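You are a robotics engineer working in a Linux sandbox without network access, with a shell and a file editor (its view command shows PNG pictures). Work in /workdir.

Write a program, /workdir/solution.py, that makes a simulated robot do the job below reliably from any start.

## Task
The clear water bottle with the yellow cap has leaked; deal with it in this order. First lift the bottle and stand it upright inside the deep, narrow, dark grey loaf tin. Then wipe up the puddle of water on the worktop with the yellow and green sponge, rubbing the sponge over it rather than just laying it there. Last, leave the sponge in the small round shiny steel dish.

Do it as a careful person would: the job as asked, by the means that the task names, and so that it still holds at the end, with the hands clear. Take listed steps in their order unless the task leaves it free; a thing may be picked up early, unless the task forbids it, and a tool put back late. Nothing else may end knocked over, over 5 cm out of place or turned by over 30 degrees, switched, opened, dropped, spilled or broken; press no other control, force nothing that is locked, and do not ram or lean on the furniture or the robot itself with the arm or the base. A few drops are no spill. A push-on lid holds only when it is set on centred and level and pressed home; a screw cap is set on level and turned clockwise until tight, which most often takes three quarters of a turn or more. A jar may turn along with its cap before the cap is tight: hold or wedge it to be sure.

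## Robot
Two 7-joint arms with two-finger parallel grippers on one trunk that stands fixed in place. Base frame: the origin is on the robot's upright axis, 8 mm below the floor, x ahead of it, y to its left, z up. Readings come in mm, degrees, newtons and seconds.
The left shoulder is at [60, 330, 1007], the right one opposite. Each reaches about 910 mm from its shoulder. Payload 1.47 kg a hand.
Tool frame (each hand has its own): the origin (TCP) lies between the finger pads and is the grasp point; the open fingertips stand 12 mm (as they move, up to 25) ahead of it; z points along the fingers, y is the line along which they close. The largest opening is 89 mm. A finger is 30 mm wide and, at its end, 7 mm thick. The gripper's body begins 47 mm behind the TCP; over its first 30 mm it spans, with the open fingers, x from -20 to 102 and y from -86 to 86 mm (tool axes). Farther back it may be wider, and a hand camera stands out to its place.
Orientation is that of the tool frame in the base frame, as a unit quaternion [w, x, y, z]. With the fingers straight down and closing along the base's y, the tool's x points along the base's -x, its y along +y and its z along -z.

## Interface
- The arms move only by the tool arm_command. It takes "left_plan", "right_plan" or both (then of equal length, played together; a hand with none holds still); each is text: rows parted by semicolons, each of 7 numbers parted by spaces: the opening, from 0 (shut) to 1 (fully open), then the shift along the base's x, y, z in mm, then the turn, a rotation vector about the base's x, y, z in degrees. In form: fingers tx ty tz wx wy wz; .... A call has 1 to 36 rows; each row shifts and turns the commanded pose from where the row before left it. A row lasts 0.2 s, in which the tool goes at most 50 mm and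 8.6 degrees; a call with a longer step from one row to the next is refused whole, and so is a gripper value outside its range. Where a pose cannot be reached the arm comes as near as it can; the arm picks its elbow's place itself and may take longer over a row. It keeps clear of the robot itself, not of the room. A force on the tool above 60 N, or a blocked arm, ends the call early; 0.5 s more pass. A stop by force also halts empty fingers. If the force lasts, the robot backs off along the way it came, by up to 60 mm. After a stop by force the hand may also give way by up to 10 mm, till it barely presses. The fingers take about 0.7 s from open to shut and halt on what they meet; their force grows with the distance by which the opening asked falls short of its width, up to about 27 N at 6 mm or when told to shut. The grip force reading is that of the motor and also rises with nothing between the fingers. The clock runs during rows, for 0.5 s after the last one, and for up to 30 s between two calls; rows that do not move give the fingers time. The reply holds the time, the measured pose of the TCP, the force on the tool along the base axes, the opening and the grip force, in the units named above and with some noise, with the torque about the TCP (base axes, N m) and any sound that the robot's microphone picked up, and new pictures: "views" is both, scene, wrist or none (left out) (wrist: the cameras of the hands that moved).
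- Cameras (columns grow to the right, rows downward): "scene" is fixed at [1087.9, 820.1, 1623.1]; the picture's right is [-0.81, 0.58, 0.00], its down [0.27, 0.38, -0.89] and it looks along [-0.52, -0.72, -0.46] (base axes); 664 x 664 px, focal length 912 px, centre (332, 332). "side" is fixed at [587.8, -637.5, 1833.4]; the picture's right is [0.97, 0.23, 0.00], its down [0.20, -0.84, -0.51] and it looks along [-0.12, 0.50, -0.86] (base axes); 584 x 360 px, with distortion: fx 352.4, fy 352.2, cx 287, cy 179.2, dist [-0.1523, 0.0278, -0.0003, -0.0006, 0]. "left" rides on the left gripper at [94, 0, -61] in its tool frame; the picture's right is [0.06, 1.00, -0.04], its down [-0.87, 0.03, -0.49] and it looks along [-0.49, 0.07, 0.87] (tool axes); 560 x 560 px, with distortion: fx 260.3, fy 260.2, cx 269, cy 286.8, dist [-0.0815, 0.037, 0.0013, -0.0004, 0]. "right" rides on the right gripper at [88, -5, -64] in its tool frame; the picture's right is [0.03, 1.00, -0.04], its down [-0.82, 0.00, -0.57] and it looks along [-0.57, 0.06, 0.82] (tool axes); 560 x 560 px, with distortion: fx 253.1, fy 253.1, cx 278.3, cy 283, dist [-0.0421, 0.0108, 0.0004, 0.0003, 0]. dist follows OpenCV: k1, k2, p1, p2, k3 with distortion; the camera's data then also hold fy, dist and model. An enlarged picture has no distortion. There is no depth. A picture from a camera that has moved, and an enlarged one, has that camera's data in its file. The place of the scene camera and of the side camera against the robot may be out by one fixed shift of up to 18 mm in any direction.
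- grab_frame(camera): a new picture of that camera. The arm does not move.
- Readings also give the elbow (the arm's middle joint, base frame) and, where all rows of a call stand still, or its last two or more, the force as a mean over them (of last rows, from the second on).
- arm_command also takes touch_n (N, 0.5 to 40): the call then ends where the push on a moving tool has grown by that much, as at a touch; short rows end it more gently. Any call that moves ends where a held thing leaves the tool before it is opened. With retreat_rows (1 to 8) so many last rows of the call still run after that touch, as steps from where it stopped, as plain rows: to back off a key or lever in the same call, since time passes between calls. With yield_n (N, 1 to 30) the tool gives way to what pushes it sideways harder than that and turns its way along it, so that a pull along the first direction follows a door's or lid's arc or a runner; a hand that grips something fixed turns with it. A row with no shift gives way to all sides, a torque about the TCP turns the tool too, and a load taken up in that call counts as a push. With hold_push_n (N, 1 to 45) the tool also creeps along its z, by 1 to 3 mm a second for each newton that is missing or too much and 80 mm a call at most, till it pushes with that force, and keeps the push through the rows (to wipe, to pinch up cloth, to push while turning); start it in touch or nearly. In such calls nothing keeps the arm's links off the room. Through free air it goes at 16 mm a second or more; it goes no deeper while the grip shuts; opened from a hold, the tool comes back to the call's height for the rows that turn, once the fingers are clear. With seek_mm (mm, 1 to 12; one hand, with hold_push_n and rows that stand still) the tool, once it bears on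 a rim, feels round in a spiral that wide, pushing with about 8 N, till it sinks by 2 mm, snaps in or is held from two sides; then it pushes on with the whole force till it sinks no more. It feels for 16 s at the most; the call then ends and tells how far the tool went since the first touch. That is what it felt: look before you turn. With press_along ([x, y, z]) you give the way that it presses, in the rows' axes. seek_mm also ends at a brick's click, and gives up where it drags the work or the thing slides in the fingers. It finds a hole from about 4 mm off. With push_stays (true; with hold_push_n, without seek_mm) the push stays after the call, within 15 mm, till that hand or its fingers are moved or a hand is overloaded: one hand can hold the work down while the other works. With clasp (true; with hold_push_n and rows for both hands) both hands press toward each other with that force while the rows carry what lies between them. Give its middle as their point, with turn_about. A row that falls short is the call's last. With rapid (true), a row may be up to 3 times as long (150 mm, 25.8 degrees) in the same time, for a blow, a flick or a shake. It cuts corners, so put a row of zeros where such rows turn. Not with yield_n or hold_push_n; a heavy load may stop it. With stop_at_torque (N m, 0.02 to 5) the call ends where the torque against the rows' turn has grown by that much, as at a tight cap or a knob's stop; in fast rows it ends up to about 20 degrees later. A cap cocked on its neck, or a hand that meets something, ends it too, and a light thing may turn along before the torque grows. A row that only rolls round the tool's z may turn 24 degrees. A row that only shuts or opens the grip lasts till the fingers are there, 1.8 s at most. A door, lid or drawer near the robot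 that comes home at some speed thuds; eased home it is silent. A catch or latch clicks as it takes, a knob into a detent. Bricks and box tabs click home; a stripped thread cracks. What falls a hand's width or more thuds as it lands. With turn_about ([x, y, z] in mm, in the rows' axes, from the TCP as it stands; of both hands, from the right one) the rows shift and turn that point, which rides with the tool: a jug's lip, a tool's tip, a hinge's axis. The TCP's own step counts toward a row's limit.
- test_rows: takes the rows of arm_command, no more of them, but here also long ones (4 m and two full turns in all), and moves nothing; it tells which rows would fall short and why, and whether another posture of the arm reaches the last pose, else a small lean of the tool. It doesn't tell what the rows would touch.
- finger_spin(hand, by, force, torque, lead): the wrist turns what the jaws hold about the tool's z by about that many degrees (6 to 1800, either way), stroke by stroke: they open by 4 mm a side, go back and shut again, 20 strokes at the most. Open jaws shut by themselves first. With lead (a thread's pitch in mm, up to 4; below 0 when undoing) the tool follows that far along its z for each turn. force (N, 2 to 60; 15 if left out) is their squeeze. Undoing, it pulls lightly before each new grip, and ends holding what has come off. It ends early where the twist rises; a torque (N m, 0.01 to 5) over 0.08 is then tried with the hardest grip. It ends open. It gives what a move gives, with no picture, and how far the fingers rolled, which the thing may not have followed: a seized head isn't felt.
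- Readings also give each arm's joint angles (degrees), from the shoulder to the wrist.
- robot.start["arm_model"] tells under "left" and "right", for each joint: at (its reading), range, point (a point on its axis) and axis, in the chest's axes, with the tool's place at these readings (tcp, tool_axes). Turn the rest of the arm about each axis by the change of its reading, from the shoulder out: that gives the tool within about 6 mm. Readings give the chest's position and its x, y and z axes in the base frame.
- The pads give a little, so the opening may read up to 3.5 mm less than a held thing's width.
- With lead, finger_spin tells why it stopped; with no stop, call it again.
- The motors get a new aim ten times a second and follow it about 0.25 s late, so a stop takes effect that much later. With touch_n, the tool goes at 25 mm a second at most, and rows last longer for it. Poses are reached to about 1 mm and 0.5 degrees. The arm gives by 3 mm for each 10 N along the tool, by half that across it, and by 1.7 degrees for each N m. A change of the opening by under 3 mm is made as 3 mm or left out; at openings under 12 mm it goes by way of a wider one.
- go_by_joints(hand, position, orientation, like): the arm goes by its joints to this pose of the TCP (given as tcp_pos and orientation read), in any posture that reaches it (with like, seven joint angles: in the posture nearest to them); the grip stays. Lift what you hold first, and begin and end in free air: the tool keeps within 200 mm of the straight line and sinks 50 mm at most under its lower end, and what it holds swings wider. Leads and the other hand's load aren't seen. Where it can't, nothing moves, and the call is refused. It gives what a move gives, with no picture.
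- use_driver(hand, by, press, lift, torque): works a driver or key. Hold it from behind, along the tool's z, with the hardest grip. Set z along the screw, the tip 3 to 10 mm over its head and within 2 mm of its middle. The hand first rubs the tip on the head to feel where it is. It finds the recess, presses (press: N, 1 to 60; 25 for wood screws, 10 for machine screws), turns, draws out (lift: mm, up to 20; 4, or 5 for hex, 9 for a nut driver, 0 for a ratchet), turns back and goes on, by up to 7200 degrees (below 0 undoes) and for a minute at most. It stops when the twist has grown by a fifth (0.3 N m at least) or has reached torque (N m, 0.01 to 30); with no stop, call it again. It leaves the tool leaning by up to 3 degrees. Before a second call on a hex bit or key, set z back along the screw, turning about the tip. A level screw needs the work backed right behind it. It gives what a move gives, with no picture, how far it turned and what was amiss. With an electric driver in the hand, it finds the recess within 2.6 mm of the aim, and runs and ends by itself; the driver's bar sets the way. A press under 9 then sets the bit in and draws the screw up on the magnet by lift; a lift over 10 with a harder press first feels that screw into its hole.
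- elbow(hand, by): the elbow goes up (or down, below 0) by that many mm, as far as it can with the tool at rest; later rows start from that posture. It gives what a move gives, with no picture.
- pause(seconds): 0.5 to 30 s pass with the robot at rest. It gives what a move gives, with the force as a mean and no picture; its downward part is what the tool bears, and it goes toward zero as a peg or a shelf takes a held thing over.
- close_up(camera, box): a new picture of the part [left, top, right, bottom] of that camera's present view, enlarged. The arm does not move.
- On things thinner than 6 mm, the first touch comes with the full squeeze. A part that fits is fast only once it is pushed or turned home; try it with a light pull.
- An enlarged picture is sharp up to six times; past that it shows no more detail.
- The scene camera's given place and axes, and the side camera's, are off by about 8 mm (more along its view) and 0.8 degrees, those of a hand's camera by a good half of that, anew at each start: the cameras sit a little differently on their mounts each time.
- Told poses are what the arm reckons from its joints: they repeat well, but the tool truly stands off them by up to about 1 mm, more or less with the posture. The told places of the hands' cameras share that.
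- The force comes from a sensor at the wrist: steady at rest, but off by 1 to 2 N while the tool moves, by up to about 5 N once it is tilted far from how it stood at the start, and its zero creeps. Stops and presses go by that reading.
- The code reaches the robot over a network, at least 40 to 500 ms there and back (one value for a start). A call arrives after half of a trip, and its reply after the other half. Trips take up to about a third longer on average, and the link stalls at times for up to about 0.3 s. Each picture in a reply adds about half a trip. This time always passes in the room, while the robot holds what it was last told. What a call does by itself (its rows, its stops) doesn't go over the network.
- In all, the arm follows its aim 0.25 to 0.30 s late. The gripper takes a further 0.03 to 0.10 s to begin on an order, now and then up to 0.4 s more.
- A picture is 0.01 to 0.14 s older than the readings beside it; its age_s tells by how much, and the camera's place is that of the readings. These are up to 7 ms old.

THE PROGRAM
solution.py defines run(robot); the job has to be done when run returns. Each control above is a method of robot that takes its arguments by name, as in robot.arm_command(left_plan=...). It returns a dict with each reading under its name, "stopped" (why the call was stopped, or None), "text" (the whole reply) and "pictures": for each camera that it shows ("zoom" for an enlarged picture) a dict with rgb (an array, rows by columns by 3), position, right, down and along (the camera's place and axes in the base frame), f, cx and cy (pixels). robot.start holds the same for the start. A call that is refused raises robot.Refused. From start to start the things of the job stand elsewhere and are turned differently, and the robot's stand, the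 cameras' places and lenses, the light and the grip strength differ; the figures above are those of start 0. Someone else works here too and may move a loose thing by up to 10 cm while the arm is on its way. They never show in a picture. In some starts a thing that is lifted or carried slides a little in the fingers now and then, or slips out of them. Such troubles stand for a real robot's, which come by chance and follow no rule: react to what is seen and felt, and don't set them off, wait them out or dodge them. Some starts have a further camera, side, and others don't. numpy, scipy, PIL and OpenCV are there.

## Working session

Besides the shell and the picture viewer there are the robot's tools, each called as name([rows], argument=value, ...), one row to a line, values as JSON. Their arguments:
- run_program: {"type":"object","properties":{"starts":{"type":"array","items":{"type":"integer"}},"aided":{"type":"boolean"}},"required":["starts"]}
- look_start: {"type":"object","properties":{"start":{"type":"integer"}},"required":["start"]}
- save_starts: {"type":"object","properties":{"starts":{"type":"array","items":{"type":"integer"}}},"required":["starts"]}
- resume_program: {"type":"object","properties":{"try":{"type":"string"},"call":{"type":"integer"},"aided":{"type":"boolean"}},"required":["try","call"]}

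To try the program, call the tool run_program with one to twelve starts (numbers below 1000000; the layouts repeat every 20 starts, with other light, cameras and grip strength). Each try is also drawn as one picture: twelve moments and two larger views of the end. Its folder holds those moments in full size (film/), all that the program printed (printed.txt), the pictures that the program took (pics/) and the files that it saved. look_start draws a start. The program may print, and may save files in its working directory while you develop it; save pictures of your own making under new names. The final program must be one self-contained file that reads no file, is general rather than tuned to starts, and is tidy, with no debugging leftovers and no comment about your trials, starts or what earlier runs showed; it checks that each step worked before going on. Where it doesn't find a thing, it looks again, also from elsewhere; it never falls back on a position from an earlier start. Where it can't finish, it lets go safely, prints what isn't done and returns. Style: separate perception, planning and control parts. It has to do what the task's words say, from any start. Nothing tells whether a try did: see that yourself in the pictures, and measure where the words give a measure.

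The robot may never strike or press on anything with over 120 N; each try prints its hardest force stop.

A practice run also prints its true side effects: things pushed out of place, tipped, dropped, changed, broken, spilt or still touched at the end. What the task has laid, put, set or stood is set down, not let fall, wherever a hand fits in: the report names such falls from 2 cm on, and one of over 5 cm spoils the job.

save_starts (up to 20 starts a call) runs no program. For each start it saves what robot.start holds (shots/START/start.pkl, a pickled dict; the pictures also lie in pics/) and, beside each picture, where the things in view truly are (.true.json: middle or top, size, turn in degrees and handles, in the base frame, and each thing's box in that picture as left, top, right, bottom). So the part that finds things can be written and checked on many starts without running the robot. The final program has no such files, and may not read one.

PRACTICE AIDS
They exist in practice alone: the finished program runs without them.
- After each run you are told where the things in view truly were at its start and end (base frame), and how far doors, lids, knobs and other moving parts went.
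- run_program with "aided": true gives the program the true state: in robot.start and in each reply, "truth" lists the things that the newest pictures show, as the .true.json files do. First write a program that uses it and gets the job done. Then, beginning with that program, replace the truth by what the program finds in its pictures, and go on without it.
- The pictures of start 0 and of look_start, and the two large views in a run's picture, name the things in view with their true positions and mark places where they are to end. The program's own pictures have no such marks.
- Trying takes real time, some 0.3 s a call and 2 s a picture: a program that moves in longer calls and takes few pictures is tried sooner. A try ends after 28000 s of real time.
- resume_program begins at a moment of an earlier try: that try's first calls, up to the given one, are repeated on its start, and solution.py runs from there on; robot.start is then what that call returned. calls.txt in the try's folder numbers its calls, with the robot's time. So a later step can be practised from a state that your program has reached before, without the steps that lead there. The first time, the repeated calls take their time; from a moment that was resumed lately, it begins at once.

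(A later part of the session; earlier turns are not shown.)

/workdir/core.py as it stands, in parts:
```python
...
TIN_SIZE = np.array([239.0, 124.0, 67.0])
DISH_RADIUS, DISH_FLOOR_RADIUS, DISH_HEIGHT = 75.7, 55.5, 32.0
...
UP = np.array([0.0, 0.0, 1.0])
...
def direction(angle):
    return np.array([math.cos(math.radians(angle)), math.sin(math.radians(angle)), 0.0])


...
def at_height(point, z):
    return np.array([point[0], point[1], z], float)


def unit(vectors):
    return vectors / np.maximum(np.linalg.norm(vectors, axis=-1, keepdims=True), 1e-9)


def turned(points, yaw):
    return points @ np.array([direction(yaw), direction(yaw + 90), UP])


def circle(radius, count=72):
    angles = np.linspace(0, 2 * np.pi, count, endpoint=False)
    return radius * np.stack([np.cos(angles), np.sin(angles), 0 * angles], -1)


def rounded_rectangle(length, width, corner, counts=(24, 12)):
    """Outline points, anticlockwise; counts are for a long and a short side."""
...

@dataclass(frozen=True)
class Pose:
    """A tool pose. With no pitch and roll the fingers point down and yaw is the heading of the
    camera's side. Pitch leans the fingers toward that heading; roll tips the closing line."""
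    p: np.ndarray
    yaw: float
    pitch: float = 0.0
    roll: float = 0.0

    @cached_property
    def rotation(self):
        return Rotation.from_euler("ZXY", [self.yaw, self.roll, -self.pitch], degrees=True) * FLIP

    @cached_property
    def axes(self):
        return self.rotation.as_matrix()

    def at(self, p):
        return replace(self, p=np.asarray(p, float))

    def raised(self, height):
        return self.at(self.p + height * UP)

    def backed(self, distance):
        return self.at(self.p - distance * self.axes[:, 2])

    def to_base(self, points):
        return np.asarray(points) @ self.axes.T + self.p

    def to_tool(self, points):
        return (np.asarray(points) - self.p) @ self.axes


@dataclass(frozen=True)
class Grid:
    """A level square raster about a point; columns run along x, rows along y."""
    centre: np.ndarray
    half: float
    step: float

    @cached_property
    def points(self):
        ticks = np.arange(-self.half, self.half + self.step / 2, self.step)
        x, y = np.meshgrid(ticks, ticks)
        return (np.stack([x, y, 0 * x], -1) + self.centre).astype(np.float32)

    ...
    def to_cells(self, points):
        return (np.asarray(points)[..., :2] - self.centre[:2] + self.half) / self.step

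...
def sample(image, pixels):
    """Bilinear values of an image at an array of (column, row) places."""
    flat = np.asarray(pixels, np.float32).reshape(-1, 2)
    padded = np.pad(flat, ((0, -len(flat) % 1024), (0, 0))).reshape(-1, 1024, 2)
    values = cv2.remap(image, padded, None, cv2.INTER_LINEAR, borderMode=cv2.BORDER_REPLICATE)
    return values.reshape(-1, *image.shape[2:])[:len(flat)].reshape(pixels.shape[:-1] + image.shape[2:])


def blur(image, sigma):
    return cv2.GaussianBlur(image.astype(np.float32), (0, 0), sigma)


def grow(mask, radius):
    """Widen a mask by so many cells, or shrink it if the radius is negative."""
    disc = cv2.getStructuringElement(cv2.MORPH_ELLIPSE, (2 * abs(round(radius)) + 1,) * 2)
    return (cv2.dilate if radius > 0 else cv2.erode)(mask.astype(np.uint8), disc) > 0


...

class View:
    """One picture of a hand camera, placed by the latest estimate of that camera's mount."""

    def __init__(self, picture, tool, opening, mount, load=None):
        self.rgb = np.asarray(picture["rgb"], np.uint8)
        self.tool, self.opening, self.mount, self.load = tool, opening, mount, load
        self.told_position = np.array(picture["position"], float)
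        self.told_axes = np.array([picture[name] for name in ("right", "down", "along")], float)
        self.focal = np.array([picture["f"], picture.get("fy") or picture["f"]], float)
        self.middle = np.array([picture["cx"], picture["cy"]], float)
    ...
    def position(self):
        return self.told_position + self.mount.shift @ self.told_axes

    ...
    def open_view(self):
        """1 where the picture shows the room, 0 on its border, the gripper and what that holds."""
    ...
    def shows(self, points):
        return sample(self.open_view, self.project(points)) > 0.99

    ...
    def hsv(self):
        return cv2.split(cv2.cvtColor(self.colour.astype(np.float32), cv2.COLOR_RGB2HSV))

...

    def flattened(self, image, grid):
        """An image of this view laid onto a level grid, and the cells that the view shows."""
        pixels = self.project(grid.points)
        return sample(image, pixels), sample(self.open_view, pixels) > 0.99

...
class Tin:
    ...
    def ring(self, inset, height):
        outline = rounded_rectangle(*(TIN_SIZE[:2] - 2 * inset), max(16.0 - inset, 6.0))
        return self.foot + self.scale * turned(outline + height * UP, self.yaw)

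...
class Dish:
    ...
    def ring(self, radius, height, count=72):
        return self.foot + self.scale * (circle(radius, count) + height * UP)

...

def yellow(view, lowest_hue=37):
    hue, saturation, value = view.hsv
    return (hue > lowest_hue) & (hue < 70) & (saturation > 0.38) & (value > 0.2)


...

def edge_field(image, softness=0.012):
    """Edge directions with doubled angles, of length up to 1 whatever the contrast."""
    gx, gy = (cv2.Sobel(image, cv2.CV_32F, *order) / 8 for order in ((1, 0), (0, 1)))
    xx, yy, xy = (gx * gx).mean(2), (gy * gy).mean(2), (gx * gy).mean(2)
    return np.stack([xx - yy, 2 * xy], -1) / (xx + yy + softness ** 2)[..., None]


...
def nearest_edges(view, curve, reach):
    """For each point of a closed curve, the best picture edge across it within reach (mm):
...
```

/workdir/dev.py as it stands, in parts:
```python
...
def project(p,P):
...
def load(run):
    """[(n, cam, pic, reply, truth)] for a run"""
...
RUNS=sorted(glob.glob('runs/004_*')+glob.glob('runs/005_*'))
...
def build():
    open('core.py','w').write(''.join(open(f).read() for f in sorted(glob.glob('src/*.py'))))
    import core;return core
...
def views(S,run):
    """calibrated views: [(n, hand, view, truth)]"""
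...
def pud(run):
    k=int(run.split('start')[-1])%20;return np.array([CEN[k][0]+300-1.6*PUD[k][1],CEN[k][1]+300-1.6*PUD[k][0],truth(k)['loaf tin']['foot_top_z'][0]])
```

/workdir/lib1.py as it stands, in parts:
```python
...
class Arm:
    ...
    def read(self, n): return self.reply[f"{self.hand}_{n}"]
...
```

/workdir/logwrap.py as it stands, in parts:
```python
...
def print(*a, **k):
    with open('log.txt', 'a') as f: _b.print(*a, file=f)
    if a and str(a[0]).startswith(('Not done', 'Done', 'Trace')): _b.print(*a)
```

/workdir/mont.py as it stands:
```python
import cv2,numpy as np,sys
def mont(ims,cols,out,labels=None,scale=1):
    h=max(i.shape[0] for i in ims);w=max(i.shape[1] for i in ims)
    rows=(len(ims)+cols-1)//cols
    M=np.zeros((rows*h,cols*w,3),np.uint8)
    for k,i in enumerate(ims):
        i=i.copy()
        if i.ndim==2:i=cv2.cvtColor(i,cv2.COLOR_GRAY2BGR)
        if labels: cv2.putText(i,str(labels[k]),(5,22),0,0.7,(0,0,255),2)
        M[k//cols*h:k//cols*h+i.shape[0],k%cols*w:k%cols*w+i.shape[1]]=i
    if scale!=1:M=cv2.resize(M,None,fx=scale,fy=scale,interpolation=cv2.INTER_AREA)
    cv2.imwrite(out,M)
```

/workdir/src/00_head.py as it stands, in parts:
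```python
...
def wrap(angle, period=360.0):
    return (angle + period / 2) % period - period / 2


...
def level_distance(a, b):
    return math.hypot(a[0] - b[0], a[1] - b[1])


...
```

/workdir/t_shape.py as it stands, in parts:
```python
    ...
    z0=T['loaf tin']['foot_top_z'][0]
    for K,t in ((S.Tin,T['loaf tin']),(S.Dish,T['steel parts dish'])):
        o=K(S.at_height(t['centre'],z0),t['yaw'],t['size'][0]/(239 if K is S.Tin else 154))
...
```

```bash
cd /workdir && export OMP_NUM_THREADS=1 OPENBLAS_NUM_THREADS=1 && cat > t_feat.py <<'E'
from dev import *
import warnings;warnings.simplefilter('ignore')
S=build()
C=sum([pickle.load(open(f'cand{i}.pkl','rb')) for i in(0,1)],[])
def sup(v,c):
    # orientation-aware: across-step must dominate along-step
    pl,nm,st,off=S.nearest_edges(v,c,2.5)
    if not hasattr(v,'ef'): v.ef=S.blur(S.edge_field(v.log_colour,0.012),0.7)
    e=S.sample(v.ef,pl);a=e[:,0]*(nm[:,0]**2-nm[:,1]**2)+e[:,1]*2*nm[:,0]*nm[:,1]
    return np.where(np.isfinite(st),np.clip(a,0,1)*(st>0),np.nan)
F={'Tin':[],'Dish':[]}
for run in RUNS:
    V={(n,h):(v,T) for n,h,v,T in views(S,run)}
    for r,n,h,k,foot,yaw,sc in C:
        if r!=run: continue
        v,T=V[n,h];o=getattr(S,k)(foot,yaw,sc)
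        t=T['loaf tin' if k=='Tin' else 'steel parts dish']
        err=S.level_distance(foot,t['centre'])+(2*abs(S.wrap(yaw-t['yaw'],180)) if k=='Tin' else 0)
        a,b=[sup(v,c) for c in o.edges];vis=np.isfinite(a).mean()
        steep=(v.position[2]-foot[2])/np.linalg.norm(v.position-foot)
        def val(p): p=p[v.shows(p)];return S.sample(v.hsv[2],v.project(p)) if len(p) else np.array([np.nan])
        if k=='Tin':
            m=np.fmax(a,b);sides=[m[2:26],m[28:40],m[42:66],m[68:80]]
            sm=[np.nanmean(s) if np.isfinite(s).mean()>0.3 else np.nan for s in sides]
            band=np.log(val(o.ring(3.5,65))+.08)
            f=[np.nanmean(a),np.nanmean(b),np.nanmin(sm),np.isfinite(sm).sum(),np.exp(np.median(band))-.08,np.subtract(*np.percentile(band,[90,10])),np.mean(val(o.ring(-12,65))>0.5)]
        else:
            p=np.concatenate([o.ring(r,15) for r in(10,20,30,38)]);p=p[v.shows(p)]
            rough=np.linalg.norm(S.sample(v.ef,v.project(p)),axis=1).mean() if len(p) else 1
            f=[np.nanmean(a),np.nanmean(b),rough,np.median(val(o.ring(25,15))),np.percentile(val(o.ring(68,25)),5),np.max(val(o.ring(68,25))),0]
        F[k].append((run[-2:],n,[err,vis,steep,sc]+f))
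pickle.dump(F,open('feat.pkl','wb'))
E
python t_feat.py; cat > t_f2.py <<'E'
from dev import *
np.set_printoptions(precision=2)
F=pickle.load(open('feat.pkl','rb'))
for k in F:
    A=np.array([f for _,_,f in F[k]])
    ok=(A[:,1]>0.7)&(A[:,2]>0.65)
    g=A[ok&(A[:,0]<9)];b=A[ok&(A[:,0]>25)]
    print(k,len(g),len(b));print(np.nanpercentile(g,[0,3,10,50,90,97,100],axis=0));print(np.nanpercentile(b,[0,3,10,50,90,97,100],axis=0))
E
python t_f2.py
```

```text
Tin 110 736
[[1.19 0.71 0.69 0.96 0.49 0.3  0.5  3.   0.22 0.25 0.33]
 [1.32 0.71 0.7  0.96 0.57 0.39 0.62 3.   0.24 0.3  0.43]
 [1.81 0.72 0.77 0.97 0.63 0.47 0.75 3.   0.26 0.45 0.5 ]
 [6.21 1.   0.88 0.98 0.78 0.63 0.9  4.   0.35 0.77 0.71]
 [8.14 1.   1.   1.   0.91 0.81 0.96 4.   0.49 1.1  0.9 ]
 [8.57 1.   1.   1.04 0.93 0.88 0.96 4.   0.52 1.22 0.95]
 [8.97 1.   1.   1.06 0.96 0.94 0.98 4.   0.55 1.69 1.  ]]
[[  25.31    0.71    0.65    0.93    0.07    0.09    0.      3.      0.14    0.08    0.1 ]
 [  47.36    0.72    0.67    0.96    0.2     0.18    0.02    3.      0.22    0.26    0.36]
 [  59.68    0.76    0.72    0.96    0.26    0.25    0.05    3.      0.27    0.43    0.42]
 [ 407.16    0.91    0.85    0.98    0.44    0.4     0.15    4.      0.46    1.04    0.61]
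 [ 668.78    1.      0.98    1.04    0.6     0.55    0.42    4.      0.64    1.59    0.89]
 [ 736.81    1.      1.      1.05    0.64    0.62    0.58    4.      0.71    1.77    0.99]
 [1504.33    1.      1.      1.07    0.79    0.72    0.78    4.      0.86    2.02    1.  ]]
Dish 116 1045
[[0.16 0.71 0.66 0.97 0.63 0.49 0.07 0.39 0.22 0.7  0.  ]
 [0.3  0.77 0.69 1.   0.66 0.6  0.09 0.41 0.31 0.91 0.  ]
 [0.8  0.81 0.73 1.   0.71 0.64 0.12 0.42 0.34 1.17 0.  ]
 [2.59 1.   0.9  1.02 0.82 0.75 0.2  0.56 0.41 1.4  0.  ]
 [4.99 1.   1.   1.04 0.91 0.86 0.26 0.74 0.48 1.58 0.  ]
 [8.2  1.   1.   1.05 0.94 0.89 0.34 0.99 0.5  1.73 0.  ]
 [8.75 1.   1.   1.06 0.94 0.91 0.48 1.7  0.54 1.96 0.  ]]
[[  25.39    0.71    0.65    0.93    0.17    0.      0.      0.2     0.07    0.35    0.  ]
 [  49.62    0.75    0.68    0.95    0.21    0.02    0.03    0.29    0.11    0.5     0.  ]
 [ 166.76    0.83    0.74    0.96    0.24    0.04    0.05    0.34    0.15    0.65    0.  ]
 [ 490.31    1.      0.89    0.98    0.32    0.14    0.16    0.9     0.44    1.07    0.  ]
 [ 892.6     1.      0.99    1.04    0.43    0.3     0.52    1.27    0.84    1.38    0.  ]
 [1031.49    1.      1.      1.05    0.64    0.38    0.59    1.36    0.96    1.47    0.  ]
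 [1111.49    1.      1.      1.07    0.76    0.51    0.71    1.73    1.31    1.76    0.  ]]
```

```bash
cd /workdir && export OMP_NUM_THREADS=1 OPENBLAS_NUM_THREADS=1 && cat > t_f2.py <<'E'
from dev import *
np.set_printoptions(precision=2)
F=pickle.load(open('feat.pkl','rb'))
for r,n,f in F['Tin']:
    if f[1]>0.55 and f[2]>0.65 and ((f[0]>22 and f[6]>0.62) or (f[0]<12 and f[6]<0.7)): print(r,n,np.array(f))
print()
for r,n,f in F['Dish']:
    q=(f[4]+f[5])/2-max(0,f[6]-0.3)
    if f[1]>0.55 and f[2]>0.65 and ((f[0]>22 and q>0.42) or (f[0]<12 and q<0.6)): print(r,n,round(q,2),np.array(f))
E
python t_f2.py
```

```text
12 5 [62.86  1.    0.89  0.97  0.4   0.71  0.75  4.    0.77  1.71  0.69]
12 8 [421.13   0.65   0.8    1.01   0.73   0.32   0.68   3.     0.28   1.     0.56]
12 30 [455.47   0.65   0.76   0.95   0.42   0.45   0.65   3.     0.39   1.44   0.58]
12 42 [26.94  0.72  0.98  0.98  0.55  0.5   0.65  4.    0.4   1.08  0.82]
19 5 [79.36  1.    0.83  0.97  0.5   0.63  0.62  4.    0.67  1.76  0.65]
19 8 [345.42   0.66   0.8    1.     0.81   0.17   0.69   3.     0.42   0.91   0.59]
24 10 [832.61   0.61   0.79   0.97   0.51   0.44   0.66   3.     0.24   0.93   0.4 ]
28 8 [11.17  1.    0.89  0.96  0.46  0.58  0.44  4.    0.27  0.85  0.32]
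28 24 [6.5  1.   0.81 0.99 0.49 0.54 0.62 4.   0.24 0.67 0.63]
11 3 [1112.92    0.59    0.83    0.97    0.76    0.36    0.9     2.      0.59    0.26    0.96]
15 5 [7.58 1.   0.85 0.97 0.72 0.42 0.63 4.   0.28 0.78 0.64]
15 21 [6.36 1.   0.85 0.98 0.72 0.51 0.57 4.   0.28 0.81 0.65]
15 21 [57.73  1.    0.89  0.97  0.51  0.72  0.78  4.    0.48  1.75  0.66]
15 49 [4.49 1.   0.98 0.97 0.7  0.47 0.7  4.   0.29 0.75 0.62]
16 0 [52.4   0.76  0.71  0.95  0.55  0.56  0.65  3.    0.3   1.16  0.6 ]
t2 5 [8.9  1.   0.81 0.98 0.57 0.39 0.5  4.   0.28 0.87 0.58]
t2 5 [72.39  1.    0.86  0.96  0.57  0.66  0.7   4.    0.61  1.01  0.68]
t2 8 [423.28   0.69   0.8    1.03   0.47   0.45   0.72   3.     0.53   1.27   0.6 ]
t2 19 [604.26   0.56   0.69   1.06   0.91   0.6    0.94   3.     0.33   0.44   0.79]
t2 19 [37.63  0.57  0.97  1.03  0.5   0.45  0.67  3.    0.63  0.71  0.91]
t3 8 [398.64   0.8    0.79   1.03   0.66   0.28   0.66   3.     0.41   0.96   0.65]
t3 19 [614.95   0.62   0.73   0.98   0.61   0.74   0.93   2.     0.36   0.25   0.77]
30 8 [66.67  0.89  0.95  1.04  0.66  0.61  0.62  4.    0.45  0.86  0.56]
30 8 [388.27   0.76   0.78   1.03   0.53   0.45   0.76   3.     0.45   1.01   0.46]
30 34 [68.28  0.96  0.88  0.99  0.63  0.49  0.68  4.    0.43  1.28  0.62]
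30 36 [74.69  0.78  0.86  0.96  0.58  0.48  0.64  4.    0.57  1.35  0.61]
30 39 [86.63  0.85  0.87  0.98  0.69  0.36  0.69  4.    0.58  1.48  0.69]
40 0 [67.93  0.76  0.74  0.93  0.56  0.57  0.76  3.    0.56  1.11  0.62]
40 19 [39.01  0.6   0.96  0.99  0.71  0.61  0.8   3.    0.71  1.49  0.96]
t5 3 [1117.5     0.61    0.84    1.05    0.76    0.2     0.95    2.      0.47    0.15    0.91]
t6 5 [9.54 0.96 0.79 0.97 0.37 0.49 0.26 4.   0.24 0.69 0.66]
t6 21 [8.47 0.78 0.85 0.98 0.74 0.47 0.7  3.   0.22 0.84 0.63]
t6 21 [61.31  0.76  0.89  0.95  0.58  0.62  0.76  3.    0.44  1.56  0.61]
t6 39 [244.01   0.61   0.93   0.97   0.56   0.52   0.8    2.     0.67   1.14   0.77]
t6 42 [60.94  0.75  0.99  0.99  0.6   0.57  0.67  3.    0.34  1.08  0.55]
t6 49 [5.86 1.   0.97 0.98 0.73 0.46 0.61 4.   0.32 1.07 0.55]
t7 21 [8.55 0.85 0.85 0.97 0.63 0.72 0.66 4.   0.24 1.14 0.65]
t9 3 [1088.95    0.61    0.84    1.04    0.75    0.22    0.94    2.      0.55    0.17    1.  ]
t9 5 [74.12  1.    0.89  0.96  0.49  0.66  0.62  4.    0.83  1.18  0.61]
t9 39 [85.76  0.59  0.81  0.98  0.59  0.37  0.66  2.    0.59  0.89  0.48]

24 10 0.45 [932.4    0.57   0.79   0.97   0.51   0.39   0.11   0.61   0.41   1.01   0.  ]
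24 21 0.46 [25.39  0.71  0.68  1.02  0.45  0.51  0.32  0.45  0.45  0.72  0.  ]
28 5 0.49 [34.25  1.    0.85  0.95  0.76  0.32  0.35  0.76  0.41  1.43  0.  ]
28 18 0.45 [27.18  0.64  0.77  1.03  0.58  0.31  0.27  0.57  0.43  1.39  0.  ]
11 3 0.47 [34.7   1.    0.89  0.96  0.74  0.28  0.34  0.71  0.39  1.28  0.  ]
15 3 0.48 [39.66  0.76  0.85  0.94  0.73  0.26  0.32  1.73  0.55  1.76  0.  ]
15 42 0.51 [23.86  0.57  0.7   1.04  0.58  0.44  0.27  0.42  0.38  0.77  0.  ]
16 3 0.56 [4.91 1.   0.96 1.03 0.75 0.51 0.37 0.99 0.51 1.58 0.  ]
16 3 0.43 [29.16  1.    0.97  0.97  0.74  0.38  0.43  0.88  0.39  1.51  0.  ]
16 5 0.44 [30.59  0.79  0.87  0.93  0.56  0.33  0.23  0.41  0.32  0.82  0.  ]
t2 5 0.58 [8.33 1.   0.98 1.03 0.66 0.49 0.22 0.57 0.39 1.39 0.  ]
t3 0 0.59 [3.02 1.   0.67 0.98 0.66 0.52 0.25 0.41 0.22 1.51 0.  ]
30 8 0.49 [25.39  0.74  0.67  1.03  0.66  0.33  0.22  0.44  0.39  1.3   0.  ]
30 17 0.47 [39.03  0.75  0.77  0.95  0.6   0.35  0.3   0.55  0.39  1.45  0.  ]
t9 3 0.54 [44.2   0.62  0.79  0.96  0.92  0.38  0.41  0.96  0.56  1.46  0.  ]
```

```bash
cd /workdir && export OMP_NUM_THREADS=1 OPENBLAS_NUM_THREADS=1 && cp src/20_things.py old_things.py && python - <<'E'
s=open('src/20_things.py').read()
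a=s.index("@dataclass(frozen=True)\nclass Tin:");b=s.index("def yellow(")
s=s[:a]+'''@dataclass(frozen=True)
class Vessel:
    """An open vessel, by the middle of its underside. RIM, FLOOR and EDGES are curves in its own frame."""
    foot: np.ndarray
    yaw: float = 0.0
    scale: float = 1.0

    def to_base(self, points):
        return self.foot + self.scale * turned(points, self.yaw)

    @property
    def rim(self):
        return self.to_base(self.RIM)

    @property
    def solid(self):
        return self.to_base(np.concatenate([self.RIM, self.FLOOR]))


def tin_ring(inset, height=TIN_SIZE[2] - 2):
    return rounded_rectangle(*(TIN_SIZE[:2] - 2 * inset), max(16.0 - inset, 6.0)) + height * UP


class Tin(Vessel):
    """The loaf tin; yaw is along its length."""
    RIM, FLOOR = tin_ring(0.5), tin_ring(16, 0)
    EDGES = RIM, tin_ring(6.5)
    YAWS = range(0, 180, 5)

    def likeness(self, view):
        """From 0 to 1: a dark grey lip with clear edges on every side, around a dark grey hollow."""
        def dark(inset):
            saturation, value = view.tones(self.to_base(tin_ring(inset)))
            return (value < 0.7) & (saturation < 0.3)

        outer, inner = (edge_support(view, self.to_base(curve)) for curve in self.EDGES)
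        seen = view.shows(self.rim)
        lip = (0.7 * np.maximum(outer, inner) + 0.3 * np.minimum(outer, inner)) * dark(3.5)
        sides = [lip[side][seen[side]].mean() for side in np.split(np.arange(len(lip)), [27, 41, 67])
                 if seen[side].mean() > 0.3]
        hollow = min(1.0, dark(20)[seen].mean() + 0.5) if sides else 0.0
        return hollow * (lip[seen].mean() + min(sides)) / 2 if len(sides) > 2 else 0.0


class Dish(Vessel):
    """The round steel dish."""
    RIM, FLOOR = circle(DISH_RADIUS) + DISH_HEIGHT * UP, circle(DISH_FLOOR_RADIUS) + 2 * UP
    EDGES = RIM, FLOOR
    YAWS = (0,)

    def likeness(self, view):
        """From 0 to 1: a round rim and a round floor, the floor plain and colourless."""
        curves = [self.to_base(curve) for curve in self.EDGES]
        middle = self.to_base(np.concatenate([circle(radius) + 15 * UP for radius in (10, 20, 30, 38)]))
        middle = middle[view.shows(middle)]
        if len(middle) == 0:
            return 0.0
        support = np.mean([edge_support(view, c).sum() / max(view.shows(c).sum(), 20) for c in curves])
        roughness = np.linalg.norm(sample(view.edges, view.project(middle)), axis=1).mean()
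        return (support - max(0.0, roughness - 0.3)) * (np.median(view.tones(middle)[0]) < 0.3)


'''+s[b:]
a=s.index("def edge_field(")
s=s[:a]+'''def doubled_normals(closed):
    """The normals of a closed flat curve, with doubled angles as in edge_field."""
    ty, tx = unit(np.roll(closed, -1, 0) - np.roll(closed, 1, 0)).T[::-1]
    return np.stack([ty * ty - tx * tx, -2 * tx * ty], -1)


def edge_support(view, curve):
    """For each point of a closed curve, from 0 to 1, how well an edge of the picture runs along it."""
    pixels = view.project(curve)
    return np.maximum((sample(view.edges, pixels) * doubled_normals(pixels)).sum(1), 0.0)


def vessel_candidates(kind, view, grid):
    """The places on a grid at rim height where a view's edges follow the rim best, best first."""
    flat, shown = view.flattened(blur(view.log_colour, 0.8), grid)
    field = blur(edge_field(flat, 0.03) * grow(shown, -1)[..., None], 1.0)
    stamp = Grid(np.zeros(3), 148.0, grid.step)
    shapes = [kind(-kind.RIM[0, 2] * UP, yaw, scale) for yaw in kind.YAWS for scale in (0.97, 1.03)]
    best, which = np.full(shown.shape, -1.0, np.float32), np.zeros(shown.shape, int)
    for index, shape in enumerate(shapes):
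        cells = stamp.to_cells(shape.rim)
        kernel = np.zeros(stamp.points.shape[:2] + (2,), np.float32)
        kernel[tuple(np.round(cells[:, ::-1]).astype(int).T)] = doubled_normals(cells) / len(cells)
        score = sum(cv2.filter2D(field[..., i], -1, kernel[..., i], borderType=cv2.BORDER_CONSTANT) for i in (0, 1))
        which[score > best] = index
        best = np.maximum(best, score)
    peaks = np.argwhere((best == ndimage.maximum_filter(best, 5)) & (best > 0.15))
    for row, column in sorted(peaks, key=lambda peak: -best[tuple(peak)]):
        shape = shapes[which[row, column]]
        yield replace(shape, foot=shape.foot + grid.to_base([column, row]))


def fit_vessel(vessel, view):
    """Nudge a vessel, in ever smaller steps, till its edges lie best on the picture's."""
    def support(v):
        return sum(edge_support(view, v.to_base(curve)).sum() for curve in v.EDGES)

    turns = (-1, 0, 1) if len(vessel.YAWS) > 1 else (0,)
    for step in (4.0, 2.5, 1.5, 0.8):
        vessel = max((type(vessel)(vessel.to_base(step * np.array([x, y, 0.0])), vessel.yaw + step * turn / 2,
                                   vessel.scale + step * swell / 130)
                      for x, y, swell in itertools.product((-1, 0, 1), repeat=3) for turn in turns), key=support)
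    return vessel


def spot_vessel(kind, view, worktop, near=None):
    """The best match for the tin or the dish in one view, as (likeness, vessel).

    Near its last known place it may be half hidden; anywhere else nearly all of its rim must show."""
    level = worktop + kind.RIM[0, 2]
    grid = Grid(at_height(near.foot, level), 280.0, 4.0) if near else view.field(level, 4.0)
    candidates = (v for v in vessel_candidates(kind, view, grid) if view.shows(v.rim).mean() > (0.5 if near else 0.8)
                  and view.steepness(v.foot) > 40 and (not near or level_distance(v.foot, near.foot) < 130))
    fitted = [fit_vessel(vessel, view) for vessel in [*itertools.islice(candidates, 4), *([near] if near else [])]]
    return max(((vessel.likeness(view), vessel) for vessel in fitted), key=lambda r: r[0], default=(0.0, None))

'''
open('src/20_things.py','w').write(s)
s=open('src/10_view.py').read()
s=s.replace('''class View:
''','''def edge_field(image, softness):
    """Edge normals with doubled angles, of length up to 1 whatever the contrast."""
    gx, gy = (cv2.Sobel(image, cv2.CV_32F, *order) / 8 for order in ((1, 0), (0, 1)))
    xx, yy, xy = (gx * gx).mean(2), (gy * gy).mean(2), (gx * gy).mean(2)
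    return np.stack([xx - yy, 2 * xy], -1) / (xx + yy + softness ** 2)[..., None]


class View:
''')
s=s.replace('''    def flattened(self, image, grid):''','''    @cached_property
    def edges(self):
        return blur(edge_field(self.log_colour, 0.012), 0.7) * self.open_view[..., None]

    def tones(self, points):
        """The saturation and brightness that the view shows at points."""
        return [sample(channel, self.project(points)) for channel in self.hsv[1:]]

    def flattened(self, image, grid):''')
s=s.replace('''    @cached_property
    def colour(self):''','''    def steepness(self, point):
        return math.degrees(math.asin(unit(self.position - point)[2]))

    @cached_property
    def colour(self):''')
open('src/10_view.py','w').write(s)
E
cat > t_ves.py <<'E'
from dev import *
import time
import core as S
R=[];t0=time.time();rng=np.random.default_rng(0)
for run in RUNS[int(sys.argv[1])::int(sys.argv[2])]:
    for n,h,v,T in views(S,run):
        z0=T['loaf tin']['foot_top_z'][0]
        for K,t in ((S.Tin,T['loaf tin']),(S.Dish,T['steel parts dish'])):
            tr=K(S.at_height(t['centre'],z0),t['yaw'],t['size'][0]/(239 if K is S.Tin else 154))
            vis=v.shows(tr.rim).mean()
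            for mode in(0,1):
                if mode and vis<0.3: continue
                if not mode and (n>12 or n==0): continue
                near=S.replace(tr,foot=tr.foot+80*S.direction(rng.uniform(0,360))) if mode else None
                l,o=S.spot_vessel(K,v,z0 if mode else 914,near)
                e=[S.level_distance(o.foot,tr.foot),S.wrap(o.yaw-tr.yaw,180)*(K is S.Tin),100*(o.scale-tr.scale)] if o else [0,0,0]
                R.append((run[-2:],n,K.__name__,mode,[vis,v.steepness(tr.foot),l,*e,v.opening]))
pickle.dump(R,open(f'ves{sys.argv[1]}.pkl','wb'));print(time.time()-t0,len(R))
E
cat > t_v2.py <<'E'
from dev import *
np.set_printoptions(precision=2)
R=sum([pickle.load(open(f'ves{i}.pkl','rb')) for i in(0,1)],[])
for k in('Tin','Dish'):
  for m in(0,1):
    X=[r for r in R if r[2]==k and r[3]==m];A=np.array([r[4] for r in X])
    should=(A[:,0]>(0.55 if m else 0.85))&(A[:,1]>42);good=(A[:,3]<12)&(A[:,2]>0)
    print(k,m,'should',should.sum(),'good',(should&good).sum());print(np.percentile(A[should&good],[0,5,50,95,100],axis=0))
    for r,s,g in zip(X,should,good):
        if (s and not g) or (not g and r[4][2]>0.45) or (s and r[4][2]<0.5): print('  ',r[:2],np.array(r[4]))
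E
python -c "import dev;dev.build()"; time (python t_ves.py 0 2 & python t_ves.py 1 2; wait); python t_v2.py
```

```text
188.2597529888153 274
205.99932146072388 296
Tin 0 should 18 good 17
[[ 0.88 50.42  0.57  1.   -1.   -2.58 88.7 ]
 [ 0.88 50.53  0.66  1.36 -0.72 -2.26 88.7 ]
 [ 1.   57.72  0.82  3.33  0.    0.06 88.8 ]
 [ 1.   69.02  0.88  6.06  0.27  1.92 88.9 ]
 [ 1.   75.26  0.89  8.18  0.35  2.07 88.9 ]]
   ('19', 8) [ 0.78 65.3   0.48 79.16  4.4   4.82 88.9 ]
   ('11', 5) [  1.    56.6    0.33 516.52 -88.1    5.39  88.8 ]
Tin 1 should 197 good 189
[[ 0.56 42.23  0.15  0.08 -2.   -6.15 28.7 ]
 [ 0.61 45.28  0.53  0.37 -0.75 -2.6  28.88]
 [ 0.94 62.49  0.8   1.28  0.   -0.51 88.8 ]
 [ 1.   86.67  0.87  4.69  0.65  1.07 88.9 ]
 [ 1.   87.52  0.91 10.72  1.9   4.04 88.9 ]]
   ('12', 17) [ 0.79 53.56  0.43  3.46 -0.4  -1.94 88.7 ]
   ('12', 21) [ 1.   64.68  0.42 44.24  0.   -6.17 88.7 ]
   ('24', 21) [ 0.53 72.12  0.55 16.16  0.    8.84 88.9 ]
   ('24', 25) [ 0.96 52.43  0.5   5.68 -0.15 -4.09 88.9 ]
   ('t1', 17) [  0.49  49.13   0.58  17.02 -11.    -3.35  88.8 ]
   ('t2', 0) [ 1.   51.74  0.41  3.79  0.    1.35 88.8 ]
   ('t2', 5) [  0.91  53.41   0.5   40.14  -0.6  -13.95  88.8 ]
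   ('t2', 21) [ 0.75 58.79  0.48  2.09  0.4  -0.41 88.8 ]
   ('30', 0) [ 0.53 44.6   0.62 21.24 -4.25  8.   88.9 ]
   ('30', 17) [ 0.42 46.01  0.6  69.34 -7.6  -9.77 88.9 ]
   ('30', 32) [ 0.96 58.34  0.56 59.82  3.4   3.   88.9 ]
   ('30', 36) [  0.56  48.73   0.29  29.94 -13.65   4.15  88.9 ]
   ('t5', 5) [  0.6   53.22   0.31  31.96 -14.5    3.55  88.7 ]
   ('t5', 32) [ 0.51 47.66  0.8  13.04  0.    1.02 88.7 ]
   ('t7', 19) [ 0.47 70.25  0.52 28.76 -0.5  11.44 88.8 ]
   ('t7', 32) [ 0.56 44.11  0.32 46.65 -1.15 -7.48 88.8 ]
   ('19', 45) [ 0.71 76.56  0.35  6.79 -0.9  -0.18 29.9 ]
   ('11', 5) [ 1.   56.6   0.36 47.47  3.1  -6.22 88.8 ]
   ('11', 17) [ 0.56 47.85  0.15  2.45  0.65 -1.38 88.8 ]
   ('11', 21) [ 0.78 56.68  0.3   0.7   0.1  -0.84 88.8 ]
   ('t3', 19) [ 0.49 68.61  0.47 21.38 10.5  -1.38 88.9 ]
   ('40', 21) [ 0.91 59.04  0.5   2.07 -0.65 -0.27 88.8 ]
   ('40', 32) [  0.54  45.86   0.48  20.09 -15.5   -0.27  88.8 ]
   ('t9', 8) [  0.84  57.63   0.44  39.99  -0.65 -12.6   88.8 ]
Dish 0 should 19 good 19
[[ 1.   44.77  0.7   0.25  0.   -2.   88.7 ]
 [ 1.   45.75  0.77  0.26 -0.   -1.72 88.7 ]
 [ 1.   72.59  0.84  1.46  0.    1.23 88.8 ]
 [ 1.   86.56  0.88  7.73  0.    2.72 88.9 ]
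 [ 1.   88.    0.93  9.21  0.    3.62 88.9 ]]
   ('t1', 3) [ 0.76 54.06  0.45 39.03  0.   -4.69 88.8 ]
   ('t3', 8) [ 0.82 40.34  0.73 17.23 -0.    4.38 88.9 ]
Dish 1 should 133 good 123
[[ 0.57 42.56  0.62  0.08  0.   -1.46 30.  ]
 [ 0.68 45.77  0.71  0.28  0.   -0.69 88.7 ]
 [ 1.   61.8   0.82  0.94  0.    0.69 88.8 ]
 [ 1.   84.99  0.87  8.93 -0.    5.48 88.9 ]
 [ 1.   88.    0.93 11.86  0.    7.46 88.9 ]]
   ('24', 0) [ 0.56 49.43  0.55 21.47 -0.    1.38 88.9 ]
   ('24', 23) [ 0.47 48.84  0.52 14.69 -0.   -3.15 88.9 ]
   ('15', 28) [ 0.64 45.99  0.68 13.51 -0.    6.85 88.8 ]
   ('15', 42) [ 0.47 42.71  0.7  16.56 -0.    5.54 30.  ]
   ('15', 49) [ 0.39 41.14  0.63 26.3  -0.   -1.69 88.8 ]
   ('30', 8) [ 0.67 40.43  0.66 19.34 -0.    9.77 88.9 ]
   ('30', 17) [ 0.4  46.9   0.58 41.03 -0.   -6.85 88.9 ]
   ('30', 42) [ 0.67 45.98  0.76 13.52 -0.    6.08 29.  ]
   ('30', 45) [ 0.47 41.77  0.58 25.77 -0.   -4.92 29.  ]
   ('30', 49) [ 0.58 44.46  0.74 13.04 -0.    5.46 88.9 ]
   ('t5', 3) [ 0.79 62.58  0.44 16.15 -0.    8.54 88.7 ]
   ('t5', 17) [ 0.43 52.5   0.68 15.83 -0.    8.   88.7 ]
   ('t5', 19) [ 0.75 40.7   0.65 16.99 -0.    6.08 88.7 ]
   ('28', 18) [ 0.42 47.93  0.5  21.82 -0.   -3.15 88.8 ]
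   ('28', 28) [ 0.47 49.29  0.75 18.94 -0.    9.15 88.8 ]
   ('11', 0) [ 0.75 46.6   0.66 14.62  0.    9.15 88.8 ]
   ('11', 21) [ 0.65 52.4   0.49 23.83  0.    3.77 88.8 ]
   ('16', 17) [ 0.57 51.47  0.71 12.46  0.    9.77 88.9 ]
   ('16', 21) [ 0.54 45.88  0.62 17.65  0.    3.77 88.9 ]
   ('t3', 0) [ 0.72 43.93  0.66 12.84 -0.    6.62 88.9 ]
   ('t3', 8) [ 0.82 40.34  0.73 12.79 -0.    4.92 88.9 ]
   ('t3', 45) [ 0.62 42.2   0.69 15.79 -0.    7.38 30.  ]
   ('40', 28) [ 0.43 51.43  0.57 23.2   0.    0.69 88.8 ]
   ('t6', 8) [ 0.39 39.76  0.65 29.12 -0.   -4.15 88.7 ]
   ('t9', 3) [ 0.38 48.73  0.52 45.62 -0.   -3.62 88.8 ]
real	3m26.561s
user	6m15.335s
sys	0m1.804s
```

```bash
cd /workdir && export OMP_NUM_THREADS=1 OPENBLAS_NUM_THREADS=1 && cat > t_shape.py <<'E'
from dev import *
S=build()
ims=[];lab=[]
for run,ns in (('runs/005_start11',(5,21,17,26,28)),('runs/005_start2',(5,21)),('runs/004_start12',(21,)),('runs/005_start30',(32,)),('runs/004_start19',(45,8)),('runs/005_start9',(8,))):
  for n,h,v,T in views(S,run):
    if n not in ns: continue
    z0=T['loaf tin']['foot_top_z'][0]
    for K,t in ((S.Tin,T['loaf tin']),):
        o=K(S.at_height(t['centre'],z0),t['yaw'],t['size'][0]/(239 if K is S.Tin else 154))
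        u=v.project(o.solid);c=(u.max(0)+u.min(0))/2;r=(u.max(0)-u.min(0)).max()*0.7
        k=400/(2*r);M=np.array([[k,0,-k*(c[0]-r)],[0,k,-k*(c[1]-r)]])
        im=v.rgb[...,::-1].astype(np.float32)/255;im=(im**0.6*255).astype(np.uint8)
        im=cv2.warpAffine(im,M,(400,400),flags=cv2.INTER_CUBIC)
        s=np.maximum(*[S.edge_support(v,o.to_base(c)) for c in o.EDGES]);sa,va=v.tones(o.to_base(S.tin_ring(3.5)))
        for q,w,d,vv in zip(u,s,(va<.7)&(sa<.3),v.shows(o.rim)):
            if vv: cv2.circle(im,tuple((M@[*q,1]).round().astype(int)),1,(0,int(255*w),int(255-255*w)) if d else (255,0,0),-1)
        ims.append(im);lab.append(f'{run[-2:]} {n} %.2f'%o.likeness(v))
mont(ims[:16],4,'v/a.png',lab)
E
rm -f v/a.png; python t_shape.py
```

```text
(no output)
```

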